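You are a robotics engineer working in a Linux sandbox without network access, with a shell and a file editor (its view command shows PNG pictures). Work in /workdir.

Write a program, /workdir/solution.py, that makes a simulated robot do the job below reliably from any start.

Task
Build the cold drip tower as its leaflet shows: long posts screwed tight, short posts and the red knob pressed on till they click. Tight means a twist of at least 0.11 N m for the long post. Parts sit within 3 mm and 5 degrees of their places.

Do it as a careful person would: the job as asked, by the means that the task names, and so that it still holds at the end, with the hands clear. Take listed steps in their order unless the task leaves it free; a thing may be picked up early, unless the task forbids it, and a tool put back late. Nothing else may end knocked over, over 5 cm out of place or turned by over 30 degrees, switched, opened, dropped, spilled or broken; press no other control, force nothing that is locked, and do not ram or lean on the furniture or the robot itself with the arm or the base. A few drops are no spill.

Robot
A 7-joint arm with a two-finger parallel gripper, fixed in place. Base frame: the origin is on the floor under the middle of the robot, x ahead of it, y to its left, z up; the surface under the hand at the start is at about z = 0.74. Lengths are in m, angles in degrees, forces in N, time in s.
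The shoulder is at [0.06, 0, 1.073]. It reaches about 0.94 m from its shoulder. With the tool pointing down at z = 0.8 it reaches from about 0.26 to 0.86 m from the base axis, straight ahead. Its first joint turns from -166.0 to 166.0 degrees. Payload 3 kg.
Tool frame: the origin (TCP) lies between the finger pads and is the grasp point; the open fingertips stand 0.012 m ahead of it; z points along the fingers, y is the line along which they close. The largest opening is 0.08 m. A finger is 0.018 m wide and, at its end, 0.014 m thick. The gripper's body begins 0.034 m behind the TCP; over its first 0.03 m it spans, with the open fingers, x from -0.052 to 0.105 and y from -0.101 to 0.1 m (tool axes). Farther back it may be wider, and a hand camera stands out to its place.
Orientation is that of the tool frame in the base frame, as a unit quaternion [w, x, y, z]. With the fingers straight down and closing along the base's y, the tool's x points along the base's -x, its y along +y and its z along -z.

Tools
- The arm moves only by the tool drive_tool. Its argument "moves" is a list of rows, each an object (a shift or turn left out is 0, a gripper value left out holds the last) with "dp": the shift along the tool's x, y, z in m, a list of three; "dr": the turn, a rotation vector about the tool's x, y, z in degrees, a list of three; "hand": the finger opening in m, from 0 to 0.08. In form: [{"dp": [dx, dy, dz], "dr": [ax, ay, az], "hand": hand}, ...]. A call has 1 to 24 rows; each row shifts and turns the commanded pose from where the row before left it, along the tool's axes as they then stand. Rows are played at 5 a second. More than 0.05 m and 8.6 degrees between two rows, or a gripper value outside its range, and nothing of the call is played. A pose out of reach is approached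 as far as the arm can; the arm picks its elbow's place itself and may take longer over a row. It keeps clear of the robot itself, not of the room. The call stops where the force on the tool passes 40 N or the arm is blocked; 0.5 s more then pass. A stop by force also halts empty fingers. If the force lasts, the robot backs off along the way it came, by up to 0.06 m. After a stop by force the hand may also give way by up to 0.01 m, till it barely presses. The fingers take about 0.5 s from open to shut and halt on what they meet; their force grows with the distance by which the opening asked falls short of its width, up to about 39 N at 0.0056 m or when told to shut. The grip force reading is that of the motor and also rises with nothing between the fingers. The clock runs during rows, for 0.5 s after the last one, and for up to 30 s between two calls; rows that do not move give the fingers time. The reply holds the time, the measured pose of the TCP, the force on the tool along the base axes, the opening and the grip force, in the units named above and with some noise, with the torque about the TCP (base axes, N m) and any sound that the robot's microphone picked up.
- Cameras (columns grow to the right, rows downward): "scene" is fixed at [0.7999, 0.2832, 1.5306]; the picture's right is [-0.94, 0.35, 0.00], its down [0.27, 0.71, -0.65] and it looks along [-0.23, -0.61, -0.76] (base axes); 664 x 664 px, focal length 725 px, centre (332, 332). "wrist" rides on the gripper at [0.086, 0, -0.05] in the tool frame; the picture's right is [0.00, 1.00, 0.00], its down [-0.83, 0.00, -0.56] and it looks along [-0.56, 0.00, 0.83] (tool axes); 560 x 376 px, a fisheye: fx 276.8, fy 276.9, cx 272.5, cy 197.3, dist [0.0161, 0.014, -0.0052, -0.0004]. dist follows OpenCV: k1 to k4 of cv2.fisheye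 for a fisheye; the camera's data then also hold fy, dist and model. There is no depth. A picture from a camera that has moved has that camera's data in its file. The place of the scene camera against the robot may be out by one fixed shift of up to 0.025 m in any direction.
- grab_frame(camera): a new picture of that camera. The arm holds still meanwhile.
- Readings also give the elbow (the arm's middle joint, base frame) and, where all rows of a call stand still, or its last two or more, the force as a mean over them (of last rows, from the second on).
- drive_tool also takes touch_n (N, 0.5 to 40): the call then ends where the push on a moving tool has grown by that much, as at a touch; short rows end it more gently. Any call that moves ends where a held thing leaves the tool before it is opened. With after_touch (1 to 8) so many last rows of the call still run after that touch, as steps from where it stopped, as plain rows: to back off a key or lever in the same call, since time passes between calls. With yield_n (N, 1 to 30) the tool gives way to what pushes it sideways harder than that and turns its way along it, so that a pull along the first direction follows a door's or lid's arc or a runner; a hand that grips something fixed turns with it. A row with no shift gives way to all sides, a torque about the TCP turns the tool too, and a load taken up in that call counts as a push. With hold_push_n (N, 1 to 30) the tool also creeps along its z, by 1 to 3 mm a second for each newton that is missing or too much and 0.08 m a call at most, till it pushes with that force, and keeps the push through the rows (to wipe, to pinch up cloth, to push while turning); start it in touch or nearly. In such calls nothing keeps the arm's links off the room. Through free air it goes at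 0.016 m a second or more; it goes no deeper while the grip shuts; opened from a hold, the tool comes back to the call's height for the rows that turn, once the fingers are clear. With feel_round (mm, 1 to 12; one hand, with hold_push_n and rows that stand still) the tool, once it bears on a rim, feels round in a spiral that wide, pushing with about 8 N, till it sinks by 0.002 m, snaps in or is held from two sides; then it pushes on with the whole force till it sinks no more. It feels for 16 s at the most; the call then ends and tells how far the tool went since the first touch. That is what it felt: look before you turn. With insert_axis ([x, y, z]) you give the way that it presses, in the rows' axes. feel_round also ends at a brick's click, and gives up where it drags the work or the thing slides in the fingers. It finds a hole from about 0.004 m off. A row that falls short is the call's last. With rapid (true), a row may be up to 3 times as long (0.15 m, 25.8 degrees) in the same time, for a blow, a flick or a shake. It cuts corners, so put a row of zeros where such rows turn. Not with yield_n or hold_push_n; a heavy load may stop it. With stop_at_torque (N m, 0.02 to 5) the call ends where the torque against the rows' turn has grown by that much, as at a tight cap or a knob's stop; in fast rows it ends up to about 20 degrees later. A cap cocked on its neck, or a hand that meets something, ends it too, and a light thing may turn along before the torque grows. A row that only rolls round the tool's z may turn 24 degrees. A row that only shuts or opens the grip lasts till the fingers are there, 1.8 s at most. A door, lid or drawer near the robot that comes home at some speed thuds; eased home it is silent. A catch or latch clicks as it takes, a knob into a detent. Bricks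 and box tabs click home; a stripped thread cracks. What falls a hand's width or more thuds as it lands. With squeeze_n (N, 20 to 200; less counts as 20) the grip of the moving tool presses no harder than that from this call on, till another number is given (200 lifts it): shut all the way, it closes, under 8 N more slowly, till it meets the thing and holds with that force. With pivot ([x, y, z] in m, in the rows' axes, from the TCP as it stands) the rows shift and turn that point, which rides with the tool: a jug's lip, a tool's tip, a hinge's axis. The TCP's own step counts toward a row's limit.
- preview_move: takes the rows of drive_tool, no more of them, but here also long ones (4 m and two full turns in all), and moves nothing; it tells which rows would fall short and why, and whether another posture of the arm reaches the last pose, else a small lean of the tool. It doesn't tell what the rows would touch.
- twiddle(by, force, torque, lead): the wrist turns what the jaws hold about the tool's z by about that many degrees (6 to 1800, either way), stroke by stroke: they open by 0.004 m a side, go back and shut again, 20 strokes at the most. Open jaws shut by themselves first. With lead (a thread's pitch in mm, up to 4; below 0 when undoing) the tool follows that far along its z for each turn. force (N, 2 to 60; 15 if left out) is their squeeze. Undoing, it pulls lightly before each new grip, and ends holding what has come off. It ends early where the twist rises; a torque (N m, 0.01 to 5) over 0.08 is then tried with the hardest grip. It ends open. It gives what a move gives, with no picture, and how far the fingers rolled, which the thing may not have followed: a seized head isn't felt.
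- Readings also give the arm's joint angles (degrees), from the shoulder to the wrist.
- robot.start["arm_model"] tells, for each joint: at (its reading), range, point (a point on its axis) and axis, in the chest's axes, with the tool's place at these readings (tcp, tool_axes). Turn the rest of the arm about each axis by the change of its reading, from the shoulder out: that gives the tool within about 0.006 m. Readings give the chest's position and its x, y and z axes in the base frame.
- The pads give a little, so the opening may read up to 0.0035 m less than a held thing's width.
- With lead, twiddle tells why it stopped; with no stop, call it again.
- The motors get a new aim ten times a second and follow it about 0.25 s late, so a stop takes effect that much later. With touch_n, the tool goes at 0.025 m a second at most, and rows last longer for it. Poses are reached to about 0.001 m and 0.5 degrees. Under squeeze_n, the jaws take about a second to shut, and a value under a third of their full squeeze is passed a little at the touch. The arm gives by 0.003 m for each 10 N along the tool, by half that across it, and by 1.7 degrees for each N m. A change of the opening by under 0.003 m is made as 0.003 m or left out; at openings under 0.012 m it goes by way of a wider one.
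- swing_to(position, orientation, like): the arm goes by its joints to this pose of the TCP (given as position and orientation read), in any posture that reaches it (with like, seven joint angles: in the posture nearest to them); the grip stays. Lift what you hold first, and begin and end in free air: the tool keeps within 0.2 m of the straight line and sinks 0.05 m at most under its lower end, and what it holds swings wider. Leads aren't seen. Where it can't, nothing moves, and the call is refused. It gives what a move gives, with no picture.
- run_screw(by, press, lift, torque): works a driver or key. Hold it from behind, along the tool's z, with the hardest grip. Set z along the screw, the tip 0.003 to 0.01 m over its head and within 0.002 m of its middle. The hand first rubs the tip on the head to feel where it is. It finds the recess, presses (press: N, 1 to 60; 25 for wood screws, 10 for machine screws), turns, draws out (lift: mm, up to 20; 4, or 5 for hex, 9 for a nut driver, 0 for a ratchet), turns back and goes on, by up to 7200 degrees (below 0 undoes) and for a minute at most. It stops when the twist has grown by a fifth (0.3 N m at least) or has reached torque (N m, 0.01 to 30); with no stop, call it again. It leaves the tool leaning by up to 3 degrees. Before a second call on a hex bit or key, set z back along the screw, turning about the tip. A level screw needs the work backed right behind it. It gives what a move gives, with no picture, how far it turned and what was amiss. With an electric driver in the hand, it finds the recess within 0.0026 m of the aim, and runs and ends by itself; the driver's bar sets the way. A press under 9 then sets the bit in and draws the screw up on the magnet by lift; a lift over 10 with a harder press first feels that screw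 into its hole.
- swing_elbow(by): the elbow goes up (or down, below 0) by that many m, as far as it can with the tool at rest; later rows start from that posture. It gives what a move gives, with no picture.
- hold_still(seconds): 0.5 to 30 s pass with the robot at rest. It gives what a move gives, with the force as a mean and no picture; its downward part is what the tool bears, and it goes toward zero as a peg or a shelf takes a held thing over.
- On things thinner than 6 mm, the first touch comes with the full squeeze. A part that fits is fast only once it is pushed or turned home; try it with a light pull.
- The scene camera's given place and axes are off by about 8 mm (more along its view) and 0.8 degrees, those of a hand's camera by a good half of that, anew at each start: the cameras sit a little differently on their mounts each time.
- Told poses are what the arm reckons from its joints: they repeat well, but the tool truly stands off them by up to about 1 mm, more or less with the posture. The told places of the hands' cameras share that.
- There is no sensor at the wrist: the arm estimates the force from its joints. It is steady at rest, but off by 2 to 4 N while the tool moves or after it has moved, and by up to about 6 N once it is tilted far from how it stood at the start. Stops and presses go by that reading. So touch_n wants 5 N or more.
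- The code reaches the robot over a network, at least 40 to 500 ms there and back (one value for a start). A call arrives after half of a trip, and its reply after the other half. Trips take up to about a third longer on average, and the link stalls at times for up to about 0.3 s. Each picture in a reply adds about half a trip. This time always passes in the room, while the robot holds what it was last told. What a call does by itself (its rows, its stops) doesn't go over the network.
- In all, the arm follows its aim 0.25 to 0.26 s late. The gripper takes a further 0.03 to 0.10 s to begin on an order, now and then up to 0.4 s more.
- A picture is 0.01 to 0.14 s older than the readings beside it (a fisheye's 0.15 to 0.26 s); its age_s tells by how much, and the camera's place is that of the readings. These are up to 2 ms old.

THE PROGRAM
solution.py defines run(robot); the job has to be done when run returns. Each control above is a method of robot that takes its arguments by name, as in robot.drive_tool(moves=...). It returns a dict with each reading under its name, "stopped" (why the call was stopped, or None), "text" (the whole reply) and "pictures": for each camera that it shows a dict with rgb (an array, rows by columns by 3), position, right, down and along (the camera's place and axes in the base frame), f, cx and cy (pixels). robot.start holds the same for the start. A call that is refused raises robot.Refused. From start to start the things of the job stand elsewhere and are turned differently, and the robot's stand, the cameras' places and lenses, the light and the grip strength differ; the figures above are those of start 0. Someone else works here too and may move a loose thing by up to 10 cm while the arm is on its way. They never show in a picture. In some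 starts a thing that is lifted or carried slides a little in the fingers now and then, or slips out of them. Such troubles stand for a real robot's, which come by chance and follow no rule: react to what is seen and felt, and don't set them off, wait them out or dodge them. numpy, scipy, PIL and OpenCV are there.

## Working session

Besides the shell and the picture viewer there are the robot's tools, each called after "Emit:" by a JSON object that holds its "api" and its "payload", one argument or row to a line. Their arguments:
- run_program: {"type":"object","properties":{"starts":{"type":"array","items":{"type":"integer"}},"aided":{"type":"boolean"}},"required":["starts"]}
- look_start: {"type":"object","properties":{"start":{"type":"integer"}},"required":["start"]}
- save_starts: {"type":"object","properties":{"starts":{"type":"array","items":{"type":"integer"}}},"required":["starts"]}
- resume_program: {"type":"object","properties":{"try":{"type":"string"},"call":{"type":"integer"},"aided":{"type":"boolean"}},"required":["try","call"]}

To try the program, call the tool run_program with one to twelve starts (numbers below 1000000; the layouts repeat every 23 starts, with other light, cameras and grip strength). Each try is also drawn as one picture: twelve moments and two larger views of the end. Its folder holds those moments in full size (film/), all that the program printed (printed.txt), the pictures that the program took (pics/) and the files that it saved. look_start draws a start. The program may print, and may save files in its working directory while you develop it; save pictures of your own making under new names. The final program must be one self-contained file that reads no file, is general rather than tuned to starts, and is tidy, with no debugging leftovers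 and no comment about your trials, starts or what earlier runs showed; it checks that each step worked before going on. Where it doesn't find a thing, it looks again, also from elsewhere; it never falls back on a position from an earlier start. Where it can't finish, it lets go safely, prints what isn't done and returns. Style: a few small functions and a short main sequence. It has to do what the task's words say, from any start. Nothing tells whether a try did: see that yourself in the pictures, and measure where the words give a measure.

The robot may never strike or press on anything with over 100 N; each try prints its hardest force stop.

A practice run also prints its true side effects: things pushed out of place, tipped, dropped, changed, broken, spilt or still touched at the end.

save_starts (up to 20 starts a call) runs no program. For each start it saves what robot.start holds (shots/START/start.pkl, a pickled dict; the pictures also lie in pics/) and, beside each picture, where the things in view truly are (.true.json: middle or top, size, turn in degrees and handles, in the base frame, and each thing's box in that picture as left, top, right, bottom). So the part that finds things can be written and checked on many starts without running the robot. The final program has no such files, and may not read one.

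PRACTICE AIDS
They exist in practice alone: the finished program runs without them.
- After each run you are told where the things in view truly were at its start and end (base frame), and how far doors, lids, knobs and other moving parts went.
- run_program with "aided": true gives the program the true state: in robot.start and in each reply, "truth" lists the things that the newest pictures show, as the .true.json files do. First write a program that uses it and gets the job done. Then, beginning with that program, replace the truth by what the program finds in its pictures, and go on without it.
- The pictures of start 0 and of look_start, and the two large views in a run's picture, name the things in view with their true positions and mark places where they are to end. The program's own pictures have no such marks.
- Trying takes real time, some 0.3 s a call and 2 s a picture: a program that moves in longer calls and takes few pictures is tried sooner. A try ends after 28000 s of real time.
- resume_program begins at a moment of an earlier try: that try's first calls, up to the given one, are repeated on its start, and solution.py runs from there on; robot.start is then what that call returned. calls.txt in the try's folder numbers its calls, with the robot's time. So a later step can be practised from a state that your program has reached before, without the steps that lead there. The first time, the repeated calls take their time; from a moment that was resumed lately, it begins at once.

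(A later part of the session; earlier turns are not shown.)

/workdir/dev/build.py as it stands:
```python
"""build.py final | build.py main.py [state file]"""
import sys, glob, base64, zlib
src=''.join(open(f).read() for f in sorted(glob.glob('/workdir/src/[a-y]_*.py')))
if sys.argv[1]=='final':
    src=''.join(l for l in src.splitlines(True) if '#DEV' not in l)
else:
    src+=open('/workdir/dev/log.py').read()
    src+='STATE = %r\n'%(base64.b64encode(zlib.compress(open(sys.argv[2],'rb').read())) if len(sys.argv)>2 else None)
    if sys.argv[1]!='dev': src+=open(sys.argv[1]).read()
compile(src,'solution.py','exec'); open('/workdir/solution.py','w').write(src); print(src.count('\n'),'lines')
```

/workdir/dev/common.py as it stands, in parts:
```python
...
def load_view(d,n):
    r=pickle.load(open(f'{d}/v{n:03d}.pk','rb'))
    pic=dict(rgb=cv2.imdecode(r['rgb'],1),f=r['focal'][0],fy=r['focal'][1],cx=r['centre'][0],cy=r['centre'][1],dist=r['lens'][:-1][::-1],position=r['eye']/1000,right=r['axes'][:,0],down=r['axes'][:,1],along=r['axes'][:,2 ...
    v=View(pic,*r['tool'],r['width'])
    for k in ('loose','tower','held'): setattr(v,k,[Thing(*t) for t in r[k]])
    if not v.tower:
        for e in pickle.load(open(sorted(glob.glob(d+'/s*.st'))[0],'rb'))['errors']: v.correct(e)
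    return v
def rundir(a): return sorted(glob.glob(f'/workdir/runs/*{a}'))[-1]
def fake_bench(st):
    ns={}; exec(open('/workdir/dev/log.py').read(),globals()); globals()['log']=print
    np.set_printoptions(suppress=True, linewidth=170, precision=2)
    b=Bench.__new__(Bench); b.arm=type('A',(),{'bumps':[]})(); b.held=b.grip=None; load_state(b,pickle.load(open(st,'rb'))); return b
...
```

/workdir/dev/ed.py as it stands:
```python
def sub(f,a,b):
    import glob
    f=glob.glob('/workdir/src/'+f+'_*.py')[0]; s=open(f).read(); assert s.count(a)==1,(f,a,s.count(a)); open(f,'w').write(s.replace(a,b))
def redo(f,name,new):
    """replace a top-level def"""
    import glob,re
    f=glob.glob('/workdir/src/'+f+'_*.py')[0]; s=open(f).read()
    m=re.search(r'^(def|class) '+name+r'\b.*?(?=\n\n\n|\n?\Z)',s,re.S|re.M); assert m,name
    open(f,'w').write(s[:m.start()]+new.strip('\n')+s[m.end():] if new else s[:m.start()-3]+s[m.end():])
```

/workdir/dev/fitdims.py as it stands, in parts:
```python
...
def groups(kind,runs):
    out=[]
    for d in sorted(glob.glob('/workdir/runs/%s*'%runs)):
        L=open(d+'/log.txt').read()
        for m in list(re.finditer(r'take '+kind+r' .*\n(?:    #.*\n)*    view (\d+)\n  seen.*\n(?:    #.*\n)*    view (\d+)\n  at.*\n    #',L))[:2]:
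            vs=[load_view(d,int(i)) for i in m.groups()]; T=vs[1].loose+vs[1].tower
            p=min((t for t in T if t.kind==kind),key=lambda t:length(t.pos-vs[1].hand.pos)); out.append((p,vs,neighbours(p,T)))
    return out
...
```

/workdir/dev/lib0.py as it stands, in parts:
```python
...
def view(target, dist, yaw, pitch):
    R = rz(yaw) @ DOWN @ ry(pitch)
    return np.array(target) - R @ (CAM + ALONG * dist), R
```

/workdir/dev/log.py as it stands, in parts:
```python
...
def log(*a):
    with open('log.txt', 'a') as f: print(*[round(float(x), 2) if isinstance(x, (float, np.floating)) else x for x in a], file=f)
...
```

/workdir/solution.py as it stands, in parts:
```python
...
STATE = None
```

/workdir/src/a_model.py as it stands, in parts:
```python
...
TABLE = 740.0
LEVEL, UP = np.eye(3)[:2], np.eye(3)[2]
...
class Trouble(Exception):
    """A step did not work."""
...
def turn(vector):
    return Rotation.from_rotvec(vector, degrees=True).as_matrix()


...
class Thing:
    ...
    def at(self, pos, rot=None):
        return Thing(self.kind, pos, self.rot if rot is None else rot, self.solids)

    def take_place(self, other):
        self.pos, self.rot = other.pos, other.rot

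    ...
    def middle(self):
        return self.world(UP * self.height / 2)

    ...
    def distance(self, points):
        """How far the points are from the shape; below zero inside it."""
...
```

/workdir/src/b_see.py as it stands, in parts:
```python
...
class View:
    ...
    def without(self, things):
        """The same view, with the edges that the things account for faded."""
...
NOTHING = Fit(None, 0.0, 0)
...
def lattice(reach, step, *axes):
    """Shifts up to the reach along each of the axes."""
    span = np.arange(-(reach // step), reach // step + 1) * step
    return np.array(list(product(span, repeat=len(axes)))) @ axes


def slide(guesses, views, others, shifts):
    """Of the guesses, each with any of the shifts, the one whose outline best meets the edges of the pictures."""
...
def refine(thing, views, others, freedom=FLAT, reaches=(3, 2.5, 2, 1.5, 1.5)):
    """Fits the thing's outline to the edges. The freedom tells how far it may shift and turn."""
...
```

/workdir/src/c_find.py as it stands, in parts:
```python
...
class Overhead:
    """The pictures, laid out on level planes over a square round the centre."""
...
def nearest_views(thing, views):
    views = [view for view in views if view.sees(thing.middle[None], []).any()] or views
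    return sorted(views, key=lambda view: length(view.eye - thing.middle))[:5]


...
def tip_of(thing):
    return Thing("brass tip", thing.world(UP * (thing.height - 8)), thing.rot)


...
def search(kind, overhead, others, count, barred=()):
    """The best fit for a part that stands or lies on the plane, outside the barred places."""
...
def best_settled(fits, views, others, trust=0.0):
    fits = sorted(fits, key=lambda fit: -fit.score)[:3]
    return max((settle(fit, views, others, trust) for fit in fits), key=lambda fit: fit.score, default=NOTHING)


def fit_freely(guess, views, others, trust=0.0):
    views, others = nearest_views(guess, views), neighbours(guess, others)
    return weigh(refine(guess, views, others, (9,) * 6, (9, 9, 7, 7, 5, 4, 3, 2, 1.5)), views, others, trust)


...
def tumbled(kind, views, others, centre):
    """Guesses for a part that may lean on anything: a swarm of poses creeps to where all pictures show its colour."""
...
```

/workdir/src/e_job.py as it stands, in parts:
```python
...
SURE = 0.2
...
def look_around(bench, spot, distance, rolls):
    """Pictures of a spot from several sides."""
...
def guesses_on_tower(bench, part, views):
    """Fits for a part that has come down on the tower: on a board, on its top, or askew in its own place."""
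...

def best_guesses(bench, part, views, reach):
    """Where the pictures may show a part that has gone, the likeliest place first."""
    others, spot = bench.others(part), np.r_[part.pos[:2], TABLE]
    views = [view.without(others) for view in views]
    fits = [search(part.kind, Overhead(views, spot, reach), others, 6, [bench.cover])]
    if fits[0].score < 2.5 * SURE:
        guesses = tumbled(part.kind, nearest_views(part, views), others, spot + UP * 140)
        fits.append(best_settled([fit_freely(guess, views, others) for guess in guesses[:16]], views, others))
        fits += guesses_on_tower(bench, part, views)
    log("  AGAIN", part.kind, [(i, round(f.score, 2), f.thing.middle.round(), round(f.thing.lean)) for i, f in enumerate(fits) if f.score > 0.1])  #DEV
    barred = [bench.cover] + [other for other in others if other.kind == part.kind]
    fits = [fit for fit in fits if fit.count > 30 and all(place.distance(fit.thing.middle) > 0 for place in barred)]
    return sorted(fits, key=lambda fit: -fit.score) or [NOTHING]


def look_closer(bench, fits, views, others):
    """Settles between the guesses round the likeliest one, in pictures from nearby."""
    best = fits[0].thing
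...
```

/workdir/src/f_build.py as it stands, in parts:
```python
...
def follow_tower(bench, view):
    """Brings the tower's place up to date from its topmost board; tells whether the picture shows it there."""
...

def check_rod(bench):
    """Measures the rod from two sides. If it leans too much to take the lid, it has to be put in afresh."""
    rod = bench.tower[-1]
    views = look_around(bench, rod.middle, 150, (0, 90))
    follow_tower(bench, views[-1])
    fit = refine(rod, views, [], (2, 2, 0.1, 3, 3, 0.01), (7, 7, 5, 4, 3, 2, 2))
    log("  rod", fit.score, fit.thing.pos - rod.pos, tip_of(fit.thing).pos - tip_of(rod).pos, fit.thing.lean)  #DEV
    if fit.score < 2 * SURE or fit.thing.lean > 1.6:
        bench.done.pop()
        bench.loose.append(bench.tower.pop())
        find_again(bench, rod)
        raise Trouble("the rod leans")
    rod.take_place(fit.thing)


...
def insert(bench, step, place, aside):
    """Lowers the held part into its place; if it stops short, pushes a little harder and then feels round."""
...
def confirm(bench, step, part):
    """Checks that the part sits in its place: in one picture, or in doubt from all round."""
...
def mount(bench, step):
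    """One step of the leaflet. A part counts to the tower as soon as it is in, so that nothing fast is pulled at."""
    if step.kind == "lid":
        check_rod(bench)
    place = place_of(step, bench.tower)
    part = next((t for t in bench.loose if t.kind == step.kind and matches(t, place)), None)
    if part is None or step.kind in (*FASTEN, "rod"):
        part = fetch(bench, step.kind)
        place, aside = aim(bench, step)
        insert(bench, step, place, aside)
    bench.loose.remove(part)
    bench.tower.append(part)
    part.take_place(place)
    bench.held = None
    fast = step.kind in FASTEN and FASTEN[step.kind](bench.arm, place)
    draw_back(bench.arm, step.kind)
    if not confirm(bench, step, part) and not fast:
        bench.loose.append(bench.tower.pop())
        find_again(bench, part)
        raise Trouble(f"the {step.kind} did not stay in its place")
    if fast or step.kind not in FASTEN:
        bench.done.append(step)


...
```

View /tmp/r454.jpg

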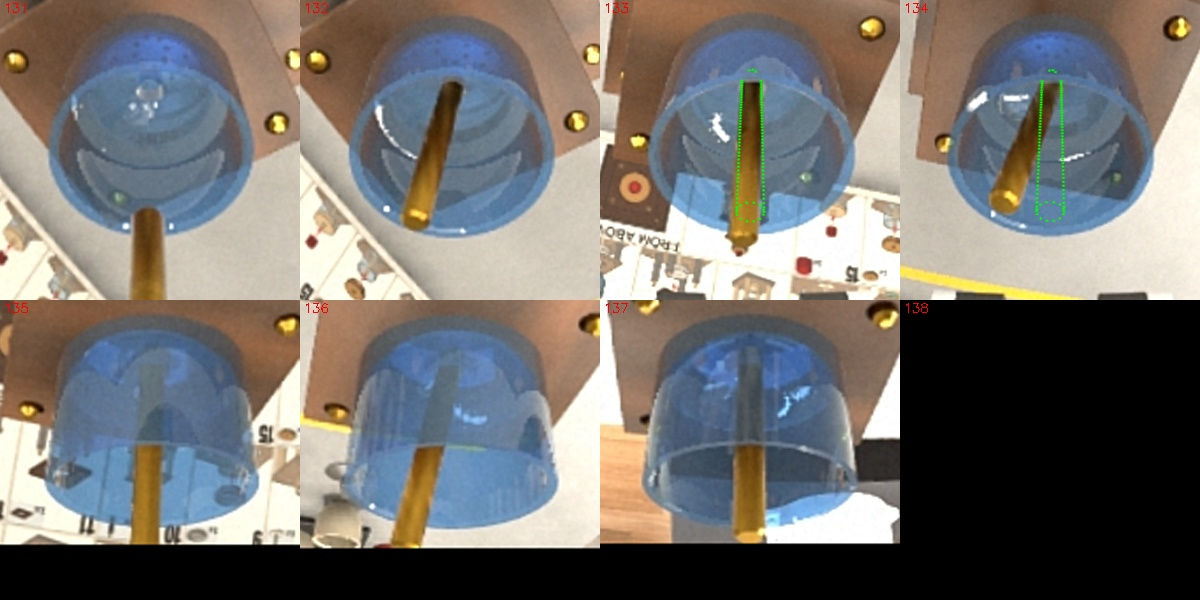

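```bash
cd /workdir && python - <<'E'
import sys; sys.path.insert(0,'dev')
from ed import *
redo('f','check_rod','''
def fit_rod(rod, views):
    """How the rod stands in its seat: upright, or leaning any way."""
    leaning = slide([rod.at(rod.pos, turn(lean)) for lean in lattice(20, 2, *LEVEL)], views, [], lattice(1, 1, *LEVEL))
    fits = [refine(guess, views, [], (2, 2, 0.1, 3, 3, 0.01), (7, 7, 5, 4, 3, 2, 2)) for guess in (rod, leaning)]
    return max(fits, key=lambda fit: fit.score)


def check_rod(bench):
    """Measures the rod from two sides. If it leans too much to take the lid, it has to be put in afresh."""
    rod = bench.tower[-1]
    views = look_around(bench, rod.middle, 150, (0, 90))
    follow_tower(bench, views[-1])
    fit = fit_rod(rod, views)
    log("  rod", fit.score, fit.thing.pos - rod.pos, tip_of(fit.thing).pos - tip_of(rod).pos, fit.thing.lean)  #DEV
    if fit.score < 2 * SURE:
        bench.lost = rod
    else:
        rod.take_place(fit.thing)
    if bench.lost is rod or rod.lean > 1.6:
        bench.done.pop()
        bench.loose.append(bench.tower.pop())
        raise Trouble("the rod does not stand upright")
''')
sub('f','''    if not confirm(bench, step, part) and not fast:
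''','''    if step.kind != "rod" and not confirm(bench, step, part) and not fast:
''')
sub('f','''    """One step of the leaflet. A part counts to the tower as soon as it is in, so that nothing fast is pulled at."""
''','''    """One step of the leaflet. A part counts to the tower as soon as it is in, so that nothing fast is pulled at.

    The rod is checked just before the lid goes over it; every other part right after it is put in.
    """
''')
redo('e','best_guesses','''
def best_guesses(bench, part, views, reach):
    """Where the pictures may show a part that has gone, the likeliest place first."""
    def possible(fit):
        return fit.count > 30 and all(place.distance(fit.thing.middle) > 0 for place in barred)

    others, spot = bench.others(part), np.r_[part.pos[:2], TABLE]
    barred = [bench.cover] + [other for other in others if other.kind in (part.kind, "long post", "short post")]
    views = [view.without(others) for view in views]
    fits = [search(part.kind, Overhead(views, spot, reach), others, 6, [bench.cover])]
    if fits[0].score < 2.5 * SURE or not possible(fits[0]):
        guesses = tumbled(part.kind, nearest_views(part, views), others, spot + UP * 140)
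        fits.append(best_settled([fit_freely(guess, views, others) for guess in guesses[:16]], views, others))
        fits += guesses_on_tower(bench, part, views)
    log("  AGAIN", part.kind, [(i, round(f.score, 2), f.thing.middle.round(), round(f.thing.lean)) for i, f in enumerate(fits) if f.score > 0.1])  #DEV
    return sorted(filter(possible, fits), key=lambda fit: -fit.score) or [NOTHING]
''')
E
cd dev; python - <<'E'
from common import *
import re
for d in sorted(glob.glob('/workdir/runs/05[35]_*')+glob.glob('/workdir/runs/063_*')):
    s=open(d+'/log.txt').read(); m=re.search(r'STATE call (\d+) lid.*?view (\d+).*?view (\d+)',s,re.S)
    vs=[load_view(d,int(i)) for i in m.groups()[1:]]; rod=vs[0].tower[-1]; t0=time.time()
    f=fit_rod(rod,vs); print(d[-4:],'%.2f lean %.1f'%(f.score,f.thing.lean),f.thing.middle-rod.middle,'%.1fs'%(time.time()-t0),end=' | ')
d=rundir('063_start454'); b=fake_bench(d+'/s478.st'); rod=b.tower.pop(); b.loose.append(rod)
print(); print([(round(f.score,2),f.thing.middle.round(),round(f.thing.lean)) for f in best_guesses(b,rod,[load_view(d,i) for i in (135,136,137)],220) if f.thing])
E
cd ..; python dev/build.py dev runs/063_start454/s478.st
```

```text
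t433 0.72 lean 0.6 [ 0.18  0.18 -0.03] 0.7s | t435 0.75 lean 0.5 [ 0.71 -0.11 -0.04] 0.7s | t436 0.69 lean 0.4 [ 0.07  1.66 -0.03] 0.6s | t437 0.71 lean 0.2 [ 0.51  0.44 -0.03] 0.6s | t438 0.73 lean 0.3 [-0.08  0.5  -0.04] 0.6s | t439 0.73 lean 3.5 [-1.09 -1.53 -0.03] 0.6s | t446 0.67 lean 0.6 [ 0.42  0.29 -0.01] 0.6s | t447 0.68 lean 0.2 [ 0.89  0.71 -0.02] 0.6s | t448 0.67 lean 0.1 [-0.16  1.37 -0.05] 0.6s | t449 0.69 lean 0.6 [ 0.84  0.71 -0.02] 0.7s | t450 0.72 lean 0.4 [-0.15  0.89 -0.03] 0.7s | t451 0.74 lean 0.2 [ 0.29  0.4  -0.02] 0.7s | 1003 0.71 lean 0.1 [ 0.41  0.99 -0.04] 0.7s | 1016 0.66 lean 0.6 [-0.21  0.59 -0.02] 0.7s | 1019 0.71 lean 0.5 [ 0.77  0.5  -0.05] 0.7s | 1071 0.67 lean 0.3 [ 0.36  0.87 -0.04] 0.7s | 1117 0.76 lean 0.1 [ 0.58  0.82 -0.03] 0.7s | t454 0.64 lean 10.3 [ 5.34  0.76 -0.54] 0.7s | 
  AGAIN rod [(0, 0.65, array([633., 109., 782.]), 0), (1, 0.27, array([ 722.,  196., 1014.]), 110), (2, 0.24, array([743., 214., 803.]), 0), (6, 0.27, array([682., 167., 978.]), 12)]
[(0.27, array([682., 167., 978.]), 12), (0.24, array([743., 214., 803.]), 0), (0.07, array([640., 156., 992.]), 0), (0.04, array([609., 114., 918.]), 0), (0.0, array([ 694.,  169., 1026.]), 0)]
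1953 lines
```

Emit:
{"api": "resume_program", "payload": {
  "try": "063_start454",
  "call": 478
}}

```text
start 454: the program ran to its end; ended at 1353 s after 142 calls; force stops 0; side effects: none; picture: runs/064_start454/film.png
truly, at the start (base frame, m): drip tower base middle [0.678, 0.163, 0.758], turned -90.0 degrees; cork coaster middle [0.507, 0.245, 0.744], turned -77.0 degrees; glass carafe middle [0.453, 0.412, 0.77], turned 121.0 degrees; carafe collar middle [0.696, 0.547, 0.748], turned -129.0 degrees; large shelf middle [0.67, -0.023, 0.75], turned -4.0 degrees; amber grounds glass middle [0.529, 0.144, 0.768], turned 148.0 degrees; filter disc middle [0.818, 0.426, 0.761], turned 105.0 degrees; spreader dish middle [0.566, 0.519, 0.747], turned 143.0 degrees; small shelf middle [0.809, 0.316, 0.745], turned -87.0 degrees; blue water glass middle [0.702, 0.315, 0.768], turned -86.0 degrees; valve rod middle [0.684, -0.17, 0.781], turned -101.0 degrees; water glass lid middle [0.468, -0.057, 0.747], turned -119.0 degrees; long post middle [0.801, 0.029, 0.799], turned 86.0 degrees; long post middle [0.886, -0.016, 0.799], turned 61.0 degrees; long post middle [0.859, -0.101, 0.799], turned 103.0 degrees; long post middle [0.738, -0.183, 0.799], turned 99.0 degrees
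truly, at the end (base frame, m): drip tower base middle [0.678, 0.163, 0.758], turned -90.0 degrees; cork coaster middle [0.678, 0.163, 0.766], turned -77.0 degrees; glass carafe middle [0.678, 0.163, 0.8], turned 90.0 degrees; large shelf middle [0.677, 0.163, 0.878], turned 0.0 degrees; amber grounds glass middle [0.677, 0.164, 0.885], turned -164.0 degrees; spreader dish middle [0.677, 0.164, 0.915], turned 119.0 degrees; small shelf middle [0.677, 0.164, 0.946], turned -90.0 degrees; blue water glass middle [0.677, 0.163, 0.963], turned 48.0 degrees; water glass lid middle [0.677, 0.163, 0.992], turned -88.0 degrees; long post middle [0.626, 0.214, 0.822], turned 116.0 degrees; long post middle [0.627, 0.112, 0.822], turned 113.0 degrees; long post middle [0.729, 0.112, 0.822], turned 120.0 degrees; long post middle [0.728, 0.214, 0.822], turned 138.0 degrees; short post middle [0.71, 0.13, 0.916], turned 154.0 degrees; short post middle [0.71, 0.196, 0.916], turned 80.0 degrees; short post middle [0.644, 0.13, 0.916], turned 110.0 degrees
A mishap: the rod does not stand upright.
A mishap: a part has slipped from the fingers.
The tower is built.
```

```bash
cd /workdir && cp -r src backup/src_065 && python dev/build.py final && cp solution.py backup/solution_065.py && grep -c "#DEV\|STATE\|truth\|pickle\|open(" solution.py; md5sum solution.py
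```

```text
1875 lines
0
67322160b00463551852230ee5de9852  solution.py
```

Emit:
{"api": "run_program", "payload": {
  "starts": [458,459,460,461,462,463]
}}

```text
start 458: the program ran to its end; ended at 1282 s after 505 calls; force stops 0; side effects: none; picture: runs/065_start458/film.png
truly, at the start (base frame, m): drip tower base middle [0.616, -0.066, 0.758], turned -78.0 degrees; cork coaster middle [0.449, 0.07, 0.744], turned 40.0 degrees; glass carafe middle [0.465, -0.109, 0.77], turned -33.0 degrees; carafe collar middle [0.62, 0.289, 0.748], turned 162.0 degrees; large shelf middle [0.661, -0.269, 0.75], turned -90.0 degrees; amber grounds glass middle [0.589, 0.071, 0.768], turned 159.0 degrees; filter disc middle [0.493, -0.025, 0.761], turned 113.0 degrees; spreader dish middle [0.491, 0.179, 0.747], turned 54.0 degrees; small shelf middle [0.701, 0.192, 0.745], turned 0.0 degrees; blue water glass middle [0.755, -0.046, 0.768], turned 89.0 degrees; valve rod middle [0.594, -0.391, 0.781], turned -117.0 degrees; water glass lid middle [0.712, -0.487, 0.747], turned 170.0 degrees; long post middle [0.819, -0.224, 0.799], turned 108.0 degrees; long post middle [0.766, -0.236, 0.799], turned 92.0 degrees; long post middle [0.877, -0.251, 0.799], turned 117.0 degrees; long post middle [0.783, -0.368, 0.799], turned 79.0 degrees
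truly, at the end (base frame, m): drip tower base middle [0.616, -0.066, 0.758], turned -78.0 degrees; cork coaster middle [0.615, -0.066, 0.766], turned 22.0 degrees; glass carafe middle [0.616, -0.065, 0.8], turned -66.0 degrees; large shelf middle [0.616, -0.067, 0.878], turned -78.0 degrees; amber grounds glass middle [0.616, -0.067, 0.885], turned -98.0 degrees; spreader dish middle [0.616, -0.067, 0.915], turned 6.0 degrees; small shelf middle [0.617, -0.066, 0.946], turned -78.0 degrees; blue water glass middle [0.616, -0.067, 0.963], turned 87.0 degrees; water glass lid middle [0.616, -0.067, 0.992], turned -132.0 degrees; long post middle [0.555, -0.027, 0.822], turned 125.0 degrees; long post middle [0.655, -0.005, 0.822], turned 109.0 degrees; long post middle [0.676, -0.105, 0.822], turned -123.0 degrees; long post middle [0.577, -0.126, 0.822], turned 112.0 degrees; short post middle [0.642, -0.027, 0.916], turned 122.0 degrees; short post middle [0.656, -0.092, 0.916], turned -109.0 degrees; short post middle [0.577, -0.041, 0.916], turned 77.0 degrees
A mishap: the filter did not come between the fingers.
The tower is built.

start 459: the program ran to its end; ended at 1096 s after 430 calls; force stops 0; side effects: none; picture: runs/065_start459/film.png
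truly, at the start (base frame, m): drip tower base middle [0.665, 0.1, 0.758], turned -91.0 degrees; cork coaster middle [0.558, 0.539, 0.744], turned 88.0 degrees; glass carafe middle [0.453, 0.232, 0.77], turned 109.0 degrees; carafe collar middle [0.453, 0.448, 0.748], turned -53.0 degrees; large shelf middle [0.642, -0.067, 0.75], turned 75.0 degrees; amber grounds glass middle [0.364, 0.386, 0.768], turned 64.0 degrees; filter disc middle [0.56, 0.385, 0.761], turned -155.0 degrees; spreader dish middle [0.697, 0.378, 0.747], turned -50.0 degrees; small shelf middle [0.736, 0.258, 0.745], turned -75.0 degrees; blue water glass middle [0.603, 0.246, 0.768], turned 100.0 degrees; valve rod middle [0.575, -0.191, 0.781], turned -84.0 degrees; water glass lid middle [0.84, -0.233, 0.747], turned 23.0 degrees; long post middle [0.799, -0.021, 0.799], turned 117.0 degrees; long post middle [0.813, -0.076, 0.799], turned 57.0 degrees; long post middle [0.712, -0.186, 0.799], turned 103.0 degrees; long post middle [0.782, -0.161, 0.799], turned 64.0 degrees
truly, at the end (base frame, m): drip tower base middle [0.664, 0.099, 0.758], turned -92.0 degrees; cork coaster middle [0.665, 0.1, 0.766], turned 56.0 degrees; glass carafe middle [0.664, 0.1, 0.8], turned 92.0 degrees; large shelf middle [0.664, 0.098, 0.878], turned 88.0 degrees; amber grounds glass middle [0.665, 0.099, 0.885], turned 16.0 degrees; spreader dish middle [0.665, 0.098, 0.915], turned -67.0 degrees; small shelf middle [0.663, 0.098, 0.946], turned 178.0 degrees; blue water glass middle [0.663, 0.098, 0.963], turned -156.0 degrees; water glass lid middle [0.663, 0.098, 0.992], turned 54.0 degrees; long post middle [0.612, 0.05, 0.822], turned 45.0 degrees; long post middle [0.717, 0.148, 0.822], turned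 137.0 degrees; long post middle [0.615, 0.152, 0.822], turned 98.0 degrees; short post middle [0.632, 0.132, 0.916], turned 30.0 degrees; short post middle [0.63, 0.066, 0.916], turned 53.0 degrees; short post middle [0.698, 0.13, 0.916], turned 87.0 degrees; valve knob middle [0.663, 0.098, 1.01], turned -169.0 degrees
The tower is built.

start 460: the program ran to its end; ended at 1183 s after 499 calls; force stops 0; side effects: none; picture: runs/065_start460/film.png
truly, at the start (base frame, m): drip tower base middle [0.671, -0.379, 0.758], turned -158.0 degrees; cork coaster middle [0.617, -0.199, 0.744], turned 122.0 degrees; glass carafe middle [0.845, -0.137, 0.77], turned 42.0 degrees; carafe collar middle [0.544, -0.128, 0.748], turned 129.0 degrees; large shelf middle [0.491, -0.478, 0.75], turned -124.0 degrees; amber grounds glass middle [0.644, -0.005, 0.768], turned -137.0 degrees; filter disc middle [0.881, -0.058, 0.761], turned -140.0 degrees; spreader dish middle [0.749, -0.262, 0.747], turned -50.0 degrees; small shelf middle [0.831, -0.301, 0.745], turned -135.0 degrees; blue water glass middle [0.736, -0.166, 0.768], turned -129.0 degrees; valve rod middle [0.324, -0.416, 0.781], turned -105.0 degrees; water glass lid middle [0.383, -0.567, 0.747], turned 8.0 degrees; long post middle [0.622, -0.538, 0.799], turned 71.0 degrees; long post middle [0.594, -0.578, 0.799], turned 49.0 degrees; long post middle [0.539, -0.619, 0.799], turned 23.0 degrees; long post middle [0.466, -0.632, 0.799], turned 49.0 degrees
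truly, at the end (base frame, m): drip tower base middle [0.671, -0.379, 0.758], turned -158.0 degrees; cork coaster middle [0.672, -0.379, 0.766], turned 114.0 degrees; glass carafe middle [0.672, -0.38, 0.8], turned 19.0 degrees; carafe collar middle [0.672, -0.38, 0.831], turned 106.0 degrees; large shelf middle [0.67, -0.38, 0.878], turned -68.0 degrees; amber grounds glass middle [0.67, -0.38, 0.885], turned -175.0 degrees; spreader dish middle [0.67, -0.38, 0.915], turned -133.0 degrees; small shelf middle [0.671, -0.38, 0.946], turned 112.0 degrees; blue water glass middle [0.671, -0.379, 0.963], turned -152.0 degrees; water glass lid middle [0.67, -0.38, 0.992], turned 30.0 degrees; long post middle [0.737, -0.407, 0.822], turned 111.0 degrees; long post middle [0.643, -0.445, 0.822], turned 11.0 degrees; long post middle [0.699, -0.312, 0.822], turned 53.0 degrees; long post middle [0.604, -0.351, 0.822], turned 63.0 degrees; short post middle [0.627, -0.362, 0.916], turned 50.0 degrees; short post middle [0.689, -0.337, 0.916], turned -33.0 degrees
The tower is built.

start 461: the program ran to its end; ended at 1273 s after 537 calls; force stops 0; side effects: none; picture: runs/065_start461/film.png
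truly, at the start (base frame, m): drip tower base middle [0.612, 0.177, 0.758], turned 82.0 degrees; cork coaster middle [0.574, 0.514, 0.744], turned -96.0 degrees; glass carafe middle [0.404, 0.071, 0.77], turned 121.0 degrees; carafe collar middle [0.637, 0.35, 0.748], turned 136.0 degrees; large shelf middle [0.667, -0.052, 0.75], turned -87.0 degrees; amber grounds glass middle [0.475, 0.171, 0.768], turned 178.0 degrees; filter disc middle [0.561, 0.362, 0.761], turned -109.0 degrees; spreader dish middle [0.754, 0.436, 0.747], turned -25.0 degrees; small shelf middle [0.734, 0.331, 0.745], turned -90.0 degrees; blue water glass middle [0.772, 0.535, 0.768], turned 87.0 degrees; valve rod middle [0.654, -0.163, 0.781], turned -90.0 degrees; water glass lid middle [0.855, -0.083, 0.747], turned 110.0 degrees; long post middle [0.774, 0.115, 0.799], turned 107.0 degrees; long post middle [0.785, 0.061, 0.799], turned 110.0 degrees; long post middle [0.769, -0.015, 0.799], turned 91.0 degrees; long post middle [0.87, -0.151, 0.799], turned 93.0 degrees
truly, at the end (base frame, m): drip tower base middle [0.61, 0.176, 0.758], turned 83.0 degrees; cork coaster middle [0.611, 0.177, 0.766], turned -119.0 degrees; glass carafe middle [0.61, 0.177, 0.8], turned 158.0 degrees; large shelf middle [0.61, 0.176, 0.878], turned -98.0 degrees; amber grounds glass middle [0.61, 0.175, 0.885], turned -115.0 degrees; spreader dish middle [0.611, 0.176, 0.915], turned 28.0 degrees; small shelf middle [0.611, 0.176, 0.946], turned -8.0 degrees; blue water glass middle [0.611, 0.176, 0.963], turned -24.0 degrees; water glass lid middle [0.611, 0.176, 0.992], turned 136.0 degrees; long post middle [0.566, 0.234, 0.822], turned 125.0 degrees; long post middle [0.553, 0.132, 0.822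], turned 118.0 degrees; long post middle [0.654, 0.119, 0.822], turned 129.0 degrees; short post middle [0.638, 0.139, 0.916], turned -60.0 degrees; short post middle [0.582, 0.213, 0.916], turned 21.0 degrees; short post middle [0.573, 0.148, 0.916], turned 106.0 degrees; valve knob middle [0.61, 0.176, 1.01], turned -12.0 degrees
A mishap: a part has slipped from the fingers.
The tower is built.

start 462: the program ran to its end; ended at 1442 s after 504 calls; force stops 0; side effects: none; picture: runs/065_start462/film.png
truly, at the start (base frame, m): drip tower base middle [0.741, 0.22, 0.758], turned -155.0 degrees; cork coaster middle [0.571, 0.263, 0.744], turned 116.0 degrees; glass carafe middle [0.582, 0.577, 0.77], turned 124.0 degrees; carafe collar middle [0.582, 0.345, 0.748], turned -83.0 degrees; large shelf middle [0.68, 0.02, 0.75], turned -95.0 degrees; amber grounds glass middle [0.699, 0.614, 0.768], turned -17.0 degrees; filter disc middle [0.447, 0.371, 0.761], turned 0.0 degrees; spreader dish middle [0.74, 0.514, 0.747], turned -152.0 degrees; small shelf middle [0.798, 0.386, 0.745], turned -92.0 degrees; blue water glass middle [0.686, 0.402, 0.768], turned 146.0 degrees; valve rod middle [0.629, -0.103, 0.781], turned -70.0 degrees; water glass lid middle [0.61, -0.22, 0.747], turned -42.0 degrees; long post middle [0.811, 0.071, 0.799], turned 117.0 degrees; long post middle [0.778, -0.037, 0.799], turned 85.0 degrees; long post middle [0.857, -0.026, 0.799], turned 86.0 degrees; long post middle [0.784, 0.007, 0.799], turned 73.0 degrees
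truly, at the end (base frame, m): drip tower base middle [0.739, 0.221, 0.758], turned -154.0 degrees; cork coaster middle [0.739, 0.22, 0.766], turned 113.0 degrees; glass carafe middle [0.739, 0.221, 0.8], turned 90.0 degrees; large shelf middle [0.738, 0.221, 0.878], turned -154.0 degrees; amber grounds glass middle [0.738, 0.22, 0.885], turned 160.0 degrees; spreader dish middle [0.738, 0.22, 0.915], turned 99.0 degrees; small shelf middle [0.738, 0.222, 0.946], turned 26.0 degrees; blue water glass middle [0.738, 0.221, 0.963], turned 112.0 degrees; water glass lid middle [0.739, 0.221, 0.992], turned 0.0 degrees; long post middle [0.762, 0.289, 0.822], turned 136.0 degrees; long post middle [0.807, 0.197, 0.822], turned 105.0 degrees; long post middle [0.671, 0.244, 0.822], turned 132.0 degrees; long post middle [0.716, 0.153, 0.822], turned 74.0 degrees; short post middle [0.694, 0.236, 0.916], turned 1.0 degrees; short post middle [0.723, 0.177, 0.916], turned 114.0 degrees; short post middle [0.753, 0.265, 0.916], turned 98.0 degrees
The tower is built.

start 463: the program ran to its end; ended at 1249 s after 500 calls; force stops 0; side effects: none; picture: runs/065_start463/film.png
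truly, at the start (base frame, m): drip tower base middle [0.674, 0.191, 0.758], turned 14.0 degrees; cork coaster middle [0.622, 0.364, 0.744], turned -102.0 degrees; glass carafe middle [0.503, 0.151, 0.77], turned -118.0 degrees; carafe collar middle [0.417, 0.349, 0.748], turned 90.0 degrees; large shelf middle [0.652, -0.01, 0.75], turned 7.0 degrees; amber grounds glass middle [0.627, 0.498, 0.768], turned 21.0 degrees; filter disc middle [0.58, 0.583, 0.761], turned 136.0 degrees; spreader dish middle [0.523, 0.29, 0.747], turned -166.0 degrees; small shelf middle [0.734, 0.368, 0.745], turned -95.0 degrees; blue water glass middle [0.535, 0.382, 0.768], turned 24.0 degrees; valve rod middle [0.569, -0.123, 0.781], turned -100.0 degrees; water glass lid middle [0.751, -0.131, 0.747], turned -96.0 degrees; long post middle [0.799, 0.056, 0.799], turned 77.0 degrees; long post middle [0.799, 0.014, 0.799], turned 109.0 degrees; long post middle [0.864, 0.039, 0.799], turned 126.0 degrees; long post middle [0.782, -0.052, 0.799], turned 70.0 degrees
truly, at the end (base frame, m): drip tower base middle [0.674, 0.191, 0.758], turned 15.0 degrees; cork coaster middle [0.675, 0.19, 0.766], turned -162.0 degrees; glass carafe middle [0.674, 0.191, 0.8], turned -73.0 degrees; large shelf middle [0.674, 0.191, 0.878], turned 15.0 degrees; amber grounds glass middle [0.675, 0.19, 0.885], turned -9.0 degrees; spreader dish middle [0.675, 0.19, 0.915], turned 146.0 degrees; small shelf middle [0.675, 0.19, 0.946], turned 15.0 degrees; blue water glass middle [0.675, 0.189, 0.963], turned -6.0 degrees; water glass lid middle [0.674, 0.189, 0.992], turned -68.0 degrees; long post middle [0.638, 0.128, 0.822], turned 115.0 degrees; long post middle [0.612, 0.227, 0.822], turned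 102.0 degrees; long post middle [0.736, 0.154, 0.822], turned 143.0 degrees; short post middle [0.651, 0.151, 0.916], turned 132.0 degrees; short post middle [0.634, 0.215, 0.916], turned -146.0 degrees; short post middle [0.715, 0.168, 0.916], turned -168.0 degrees; valve knob middle [0.675, 0.189, 1.01], turned -66.0 degrees
A mishap: a part has slipped from the fingers.
A mishap: a part has slipped from the fingers.
The tower is built.
```

```bash
cd /workdir && md5sum solution.py backup/solution_065.py; ls runs | tail -3
```

```text
67322160b00463551852230ee5de9852  solution.py
67322160b00463551852230ee5de9852  backup/solution_065.py
065_start461
065_start462
065_start463
```

Emit:
{"api": "run_program", "payload": {
  "starts": [464,465,466,467,468,469]
}}

```text
start 464: the program ran to its end; ended at 1260 s after 476 calls; force stops 0; side effects: none; picture: runs/066_start464/film.png
truly, at the start (base frame, m): drip tower base middle [0.714, 0.151, 0.758], turned -167.0 degrees; cork coaster middle [0.42, 0.29, 0.744], turned 64.0 degrees; glass carafe middle [0.466, 0.183, 0.77], turned 39.0 degrees; carafe collar middle [0.442, 0.384, 0.748], turned -32.0 degrees; large shelf middle [0.637, -0.022, 0.75], turned -81.0 degrees; amber grounds glass middle [0.578, 0.253, 0.768], turned -79.0 degrees; filter disc middle [0.551, 0.164, 0.761], turned 152.0 degrees; spreader dish middle [0.701, 0.497, 0.747], turned 63.0 degrees; small shelf middle [0.677, 0.347, 0.745], turned 102.0 degrees; blue water glass middle [0.569, 0.463, 0.768], turned -8.0 degrees; valve rod middle [0.676, -0.155, 0.781], turned -112.0 degrees; water glass lid middle [0.672, -0.262, 0.747], turned 143.0 degrees; long post middle [0.795, 0.036, 0.799], turned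 113.0 degrees; long post middle [0.827, -0.017, 0.799], turned 86.0 degrees; long post middle [0.83, -0.092, 0.799], turned 79.0 degrees; long post middle [0.758, -0.206, 0.799], turned 56.0 degrees
truly, at the end (base frame, m): drip tower base middle [0.713, 0.151, 0.758], turned -167.0 degrees; cork coaster middle [0.714, 0.151, 0.766], turned 27.0 degrees; glass carafe middle [0.714, 0.151, 0.8], turned 26.0 degrees; large shelf middle [0.714, 0.151, 0.878], turned -167.0 degrees; amber grounds glass middle [0.715, 0.151, 0.885], turned -127.0 degrees; spreader dish middle [0.715, 0.151, 0.915], turned 61.0 degrees; small shelf middle [0.714, 0.151, 0.946], turned 12.0 degrees; blue water glass middle [0.714, 0.151, 0.963], turned -11.0 degrees; water glass lid middle [0.713, 0.151, 0.992], turned -174.0 degrees; long post middle [0.652, 0.19, 0.822], turned 70.0 degrees; long post middle [0.675, 0.09, 0.822], turned 98.0 degrees; long post middle [0.752, 0.212, 0.822], turned 88.0 degrees; short post middle [0.689, 0.111, 0.916], turned 35.0 degrees; short post middle [0.739, 0.19, 0.916], turned 128.0 degrees; short post middle [0.674, 0.176, 0.916], turned 9.0 degrees; valve knob middle [0.713, 0.151, 1.01], turned -121.0 degrees
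A mishap: a part has slipped from the fingers.
The tower is built.

start 465: the program ran to its end; ended at 1258 s after 552 calls; force stops 0; side effects: none; picture: runs/066_start465/film.png
truly, at the start (base frame, m): drip tower base middle [0.65, 0.213, 0.758], turned -79.0 degrees; cork coaster middle [0.661, 0.615, 0.744], turned 160.0 degrees; glass carafe middle [0.682, 0.489, 0.77], turned -125.0 degrees; carafe collar middle [0.493, 0.412, 0.748], turned -5.0 degrees; large shelf middle [0.715, 0.023, 0.75], turned -85.0 degrees; amber grounds glass middle [0.527, 0.611, 0.768], turned 101.0 degrees; filter disc middle [0.794, 0.236, 0.761], turned -39.0 degrees; spreader dish middle [0.45, 0.322, 0.747], turned -42.0 degrees; small shelf middle [0.789, 0.425, 0.745], turned -167.0 degrees; blue water glass middle [0.594, 0.366, 0.768], turned -5.0 degrees; valve rod middle [0.737, -0.141, 0.781], turned -102.0 degrees; water glass lid middle [0.491, 0.154, 0.747], turned 102.0 degrees; long post middle [0.864, 0.065, 0.799], turned 84.0 degrees; long post middle [0.82, 0.122, 0.799], turned 58.0 degrees; long post middle [0.875, -0.03, 0.799], turned 86.0 degrees; long post middle [0.842, -0.076, 0.799], turned 83.0 degrees
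truly, at the end (base frame, m): drip tower base middle [0.65, 0.213, 0.758], turned -79.0 degrees; cork coaster middle [0.65, 0.214, 0.766], turned -99.0 degrees; glass carafe middle [0.65, 0.213, 0.8], turned -144.0 degrees; large shelf middle [0.65, 0.212, 0.878], turned -79.0 degrees; amber grounds glass middle [0.65, 0.213, 0.885], turned 66.0 degrees; spreader dish middle [0.65, 0.213, 0.915], turned -61.0 degrees; small shelf middle [0.65, 0.212, 0.946], turned 11.0 degrees; blue water glass middle [0.65, 0.213, 0.963], turned 125.0 degrees; water glass lid middle [0.649, 0.213, 0.992], turned 112.0 degrees; long post middle [0.709, 0.172, 0.822], turned 104.0 degrees; long post middle [0.59, 0.254, 0.822], turned 57.0 degrees; long post middle [0.609, 0.153, 0.822], turned 109.0 degrees; long post middle [0.69, 0.273, 0.822], turned 116.0 degrees; short post middle [0.689, 0.186, 0.916], turned -27.0 degrees; short post middle [0.624, 0.174, 0.916], turned 74.0 degrees; short post middle [0.677, 0.251, 0.916], turned 95.0 degrees
A mishap: a part has slipped from the fingers.
The tower is built.

start 466: the program ran to its end; ended at 1305 s after 515 calls; force stops 0; side effects: none; picture: runs/066_start466/film.png
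truly, at the start (base frame, m): drip tower base middle [0.678, 0.115, 0.758], turned -79.0 degrees; cork coaster middle [0.457, 0.134, 0.744], turned 85.0 degrees; glass carafe middle [0.688, 0.383, 0.77], turned -70.0 degrees; carafe collar middle [0.526, 0.318, 0.748], turned -42.0 degrees; large shelf middle [0.695, -0.108, 0.75], turned -175.0 degrees; amber grounds glass middle [0.417, 0.278, 0.768], turned 133.0 degrees; filter disc middle [0.613, 0.321, 0.761], turned -93.0 degrees; spreader dish middle [0.815, 0.424, 0.747], turned -161.0 degrees; small shelf middle [0.808, 0.281, 0.745], turned -86.0 degrees; blue water glass middle [0.707, 0.265, 0.768], turned 10.0 degrees; valve rod middle [0.621, -0.233, 0.781], turned -108.0 degrees; water glass lid middle [0.484, 0.022, 0.747], turned -130.0 degrees; long post middle [0.831, -0.028, 0.799], turned 95.0 degrees; long post middle [0.884, -0.084, 0.799], turned 110.0 degrees; long post middle [0.868, -0.129, 0.799], turned 125.0 degrees; long post middle [0.707, -0.258, 0.799], turned 93.0 degrees
truly, at the end (base frame, m): drip tower base middle [0.677, 0.114, 0.758], turned -80.0 degrees; cork coaster middle [0.678, 0.114, 0.766], turned 80.0 degrees; glass carafe middle [0.678, 0.114, 0.8], turned -93.0 degrees; large shelf middle [0.677, 0.114, 0.878], turned -169.0 degrees; amber grounds glass middle [0.677, 0.114, 0.885], turned 99.0 degrees; spreader dish middle [0.677, 0.114, 0.915], turned 90.0 degrees; small shelf middle [0.678, 0.114, 0.946], turned -170.0 degrees; blue water glass middle [0.678, 0.113, 0.963], turned 155.0 degrees; water glass lid middle [0.678, 0.113, 0.992], turned -119.0 degrees; long post middle [0.618, 0.155, 0.822], turned 74.0 degrees; long post middle [0.636,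 0.055, 0.822], turned 157.0 degrees; long post middle [0.718, 0.174, 0.822], turned 140.0 degrees; short post middle [0.651, 0.076, 0.916], turned 125.0 degrees; short post middle [0.639, 0.14, 0.916], turned 16.0 degrees; short post middle [0.704, 0.153, 0.916], turned 117.0 degrees; valve knob middle [0.678, 0.114, 1.01], turned -119.0 degrees
The tower is built.

start 467: the program ran to its end; ended at 1123 s after 463 calls; force stops 0; side effects: none; picture: runs/066_start467/film.png
truly, at the start (base frame, m): drip tower base middle [0.636, 0.171, 0.758], turned -77.0 degrees; cork coaster middle [0.477, 0.433, 0.744], turned -91.0 degrees; glass carafe middle [0.77, 0.259, 0.77], turned -20.0 degrees; carafe collar middle [0.395, 0.483, 0.748], turned -139.0 degrees; large shelf middle [0.632, -0.033, 0.75], turned -95.0 degrees; amber grounds glass middle [0.628, 0.322, 0.768], turned -114.0 degrees; filter disc middle [0.456, 0.265, 0.761], turned -18.0 degrees; spreader dish middle [0.775, 0.517, 0.747], turned 84.0 degrees; small shelf middle [0.74, 0.387, 0.745], turned 65.0 degrees; blue water glass middle [0.563, 0.433, 0.768], turned -22.0 degrees; valve rod middle [0.599, -0.151, 0.781], turned -110.0 degrees; water glass lid middle [0.85, -0.148, 0.747], turned 156.0 degrees; long post middle [0.767, 0.108, 0.799], turned 67.0 degrees; long post middle [0.839, 0.032, 0.799], turned 92.0 degrees; long post middle [0.806, -0.045, 0.799], turned 121.0 degrees; long post middle [0.724, -0.187, 0.799], turned 78.0 degrees
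truly, at the end (base frame, m): drip tower base middle [0.636, 0.17, 0.758], turned -77.0 degrees; cork coaster middle [0.637, 0.169, 0.766], turned -167.0 degrees; glass carafe middle [0.636, 0.171, 0.8], turned 8.0 degrees; large shelf middle [0.636, 0.17, 0.878], turned -77.0 degrees; amber grounds glass middle [0.636, 0.17, 0.885], turned 6.0 degrees; spreader dish middle [0.636, 0.169, 0.915], turned -98.0 degrees; small shelf middle [0.636, 0.171, 0.946], turned 103.0 degrees; blue water glass middle [0.636, 0.17, 0.963], turned -24.0 degrees; water glass lid middle [0.637, 0.17, 0.992], turned -178.0 degrees; long post middle [0.598, 0.109, 0.822], turned 54.0 degrees; long post middle [0.575, 0.208, 0.822], turned 132.0 degrees; long post middle [0.674, 0.232, 0.822], turned 124.0 degrees; short post middle [0.66, 0.21, 0.916], turned 85.0 degrees; short post middle [0.596, 0.195, 0.916], turned -174.0 degrees; short post middle [0.611, 0.131, 0.916], turned 86.0 degrees; valve knob middle [0.636, 0.17, 1.01], turned -136.0 degrees
The tower is built.

start 468: the program ran to its end; ended at 1179 s after 519 calls; force stops 0; side effects: none; picture: runs/066_start468/film.png
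truly, at the start (base frame, m): drip tower base middle [0.714, 0.143, 0.758], turned 93.0 degrees; cork coaster middle [0.78, 0.431, 0.744], turned -169.0 degrees; glass carafe middle [0.474, 0.22, 0.77], turned -116.0 degrees; carafe collar middle [0.458, 0.431, 0.748], turned 146.0 degrees; large shelf middle [0.701, -0.093, 0.75], turned -88.0 degrees; amber grounds glass middle [0.648, 0.264, 0.768], turned 4.0 degrees; filter disc middle [0.694, 0.4, 0.761], turned 48.0 degrees; spreader dish middle [0.665, 0.493, 0.747], turned -62.0 degrees; small shelf middle [0.516, 0.097, 0.745], turned 9.0 degrees; blue water glass middle [0.76, 0.318, 0.768], turned 36.0 degrees; valve rod middle [0.664, -0.243, 0.781], turned -107.0 degrees; water glass lid middle [0.451, -0.161, 0.747], turned 47.0 degrees; long post middle [0.833, -0.031, 0.799], turned 61.0 degrees; long post middle [0.801, 0.029, 0.799], turned 71.0 degrees; long post middle [0.942, -0.023, 0.799], turned 80.0 degrees; long post middle [0.845, -0.188, 0.799], turned 97.0 degrees
truly, at the end (base frame, m): drip tower base middle [0.713, 0.142, 0.758], turned 92.0 degrees; cork coaster middle [0.713, 0.142, 0.766], turned -76.0 degrees; glass carafe middle [0.714, 0.142, 0.8], turned -128.0 degrees; large shelf middle [0.714, 0.141, 0.878], turned -88.0 degrees; amber grounds glass middle [0.715, 0.141, 0.885], turned 110.0 degrees; spreader dish middle [0.714, 0.141, 0.915], turned -91.0 degrees; small shelf middle [0.714, 0.142, 0.946], turned 92.0 degrees; blue water glass middle [0.714, 0.141, 0.963], turned 53.0 degrees; water glass lid middle [0.713, 0.141, 0.992], turned 78.0 degrees; long post middle [0.664, 0.089, 0.822], turned 82.0 degrees; long post middle [0.661, 0.191, 0.822], turned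 80.0 degrees; long post middle [0.763, 0.195, 0.822], turned -1.0 degrees; short post middle [0.68, 0.173, 0.916], turned 171.0 degrees; short post middle [0.682, 0.107, 0.916], turned 77.0 degrees; short post middle [0.748, 0.109, 0.916], turned -155.0 degrees; short post middle [0.746, 0.175, 0.916], turned 95.0 degrees
The tower is built.

start 469: the program ran to its end; ended at 1116 s after 450 calls; force stops 0; side effects: none; picture: runs/066_start469/film.png
truly, at the start (base frame, m): drip tower base middle [0.73, 0.084, 0.758], turned -89.0 degrees; cork coaster middle [0.447, -0.044, 0.744], turned 78.0 degrees; glass carafe middle [0.461, 0.423, 0.77], turned -77.0 degrees; carafe collar middle [0.389, 0.128, 0.748], turned 63.0 degrees; large shelf middle [0.666, -0.113, 0.75], turned -78.0 degrees; amber grounds glass middle [0.57, 0.321, 0.768], turned 65.0 degrees; filter disc middle [0.407, 0.289, 0.761], turned -72.0 degrees; spreader dish middle [0.669, 0.448, 0.747], turned 68.0 degrees; small shelf middle [0.706, 0.347, 0.745], turned -1.0 degrees; blue water glass middle [0.576, 0.112, 0.768], turned 53.0 degrees; valve rod middle [0.686, -0.249, 0.781], turned -62.0 degrees; water glass lid middle [0.829, -0.31, 0.747], turned 178.0 degrees; long post middle [0.803, -0.026, 0.799], turned 96.0 degrees; long post middle [0.774, -0.078, 0.799], turned 76.0 degrees; long post middle [0.82, -0.137, 0.799], turned 93.0 degrees; long post middle [0.822, -0.233, 0.799], turned 120.0 degrees
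truly, at the end (base frame, m): drip tower base middle [0.73, 0.084, 0.758], turned -90.0 degrees; cork coaster middle [0.731, 0.083, 0.766], turned -27.0 degrees; glass carafe middle [0.73, 0.084, 0.8], turned -121.0 degrees; large shelf middle [0.73, 0.083, 0.878], turned -90.0 degrees; amber grounds glass middle [0.731, 0.082, 0.885], turned 36.0 degrees; spreader dish middle [0.731, 0.082, 0.915], turned 38.0 degrees; small shelf middle [0.73, 0.083, 0.946], turned 1.0 degrees; blue water glass middle [0.73, 0.083, 0.963], turned 84.0 degrees; water glass lid middle [0.73, 0.083, 0.992], turned -63.0 degrees; long post middle [0.781, 0.135, 0.822], turned 111.0 degrees; long post middle [0.781, 0.033, 0.822], turned 99.0 degrees; long post middle [0.679, 0.033, 0.822], turned 144.0 degrees; long post middle [0.679, 0.135, 0.822], turned 159.0 degrees; short post middle [0.697, 0.116, 0.916], turned -60.0 degrees; short post middle [0.697, 0.05, 0.916], turned 63.0 degrees; short post middle [0.763, 0.116, 0.916], turned 72.0 degrees
A mishap: the coaster did not come between the fingers.
The tower is built.
```

```bash
cd /workdir && python - <<'E'
import glob,cv2,numpy as np
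T=[]
for d in sorted(glob.glob('runs/06[56]_*')):
    im=cv2.imread(sorted(glob.glob(d+'/film/11_*.png'))[0]); im=cv2.resize(im[60:560,60:600],(432,400),interpolation=cv2.INTER_AREA)
    cv2.putText(im,d[-3:],(5,22),0,.8,(0,255,255),2); T.append(im)
cv2.imwrite('/tmp/ends.jpg',np.vstack([np.hstack(T[i:i+4]) for i in (0,4,8)]),[1,92])
E
cat runs/06[56]_*/printed.txt | sort | uniq -c; for d in runs/06[56]_*; do cmp $d/solution.py solution.py; done; md5sum solution.py
```

```text
      5 A mishap: a part has slipped from the fingers.
      1 A mishap: the coaster did not come between the fingers.
      1 A mishap: the filter did not come between the fingers.
     12 The tower is built.
67322160b00463551852230ee5de9852  solution.py
```

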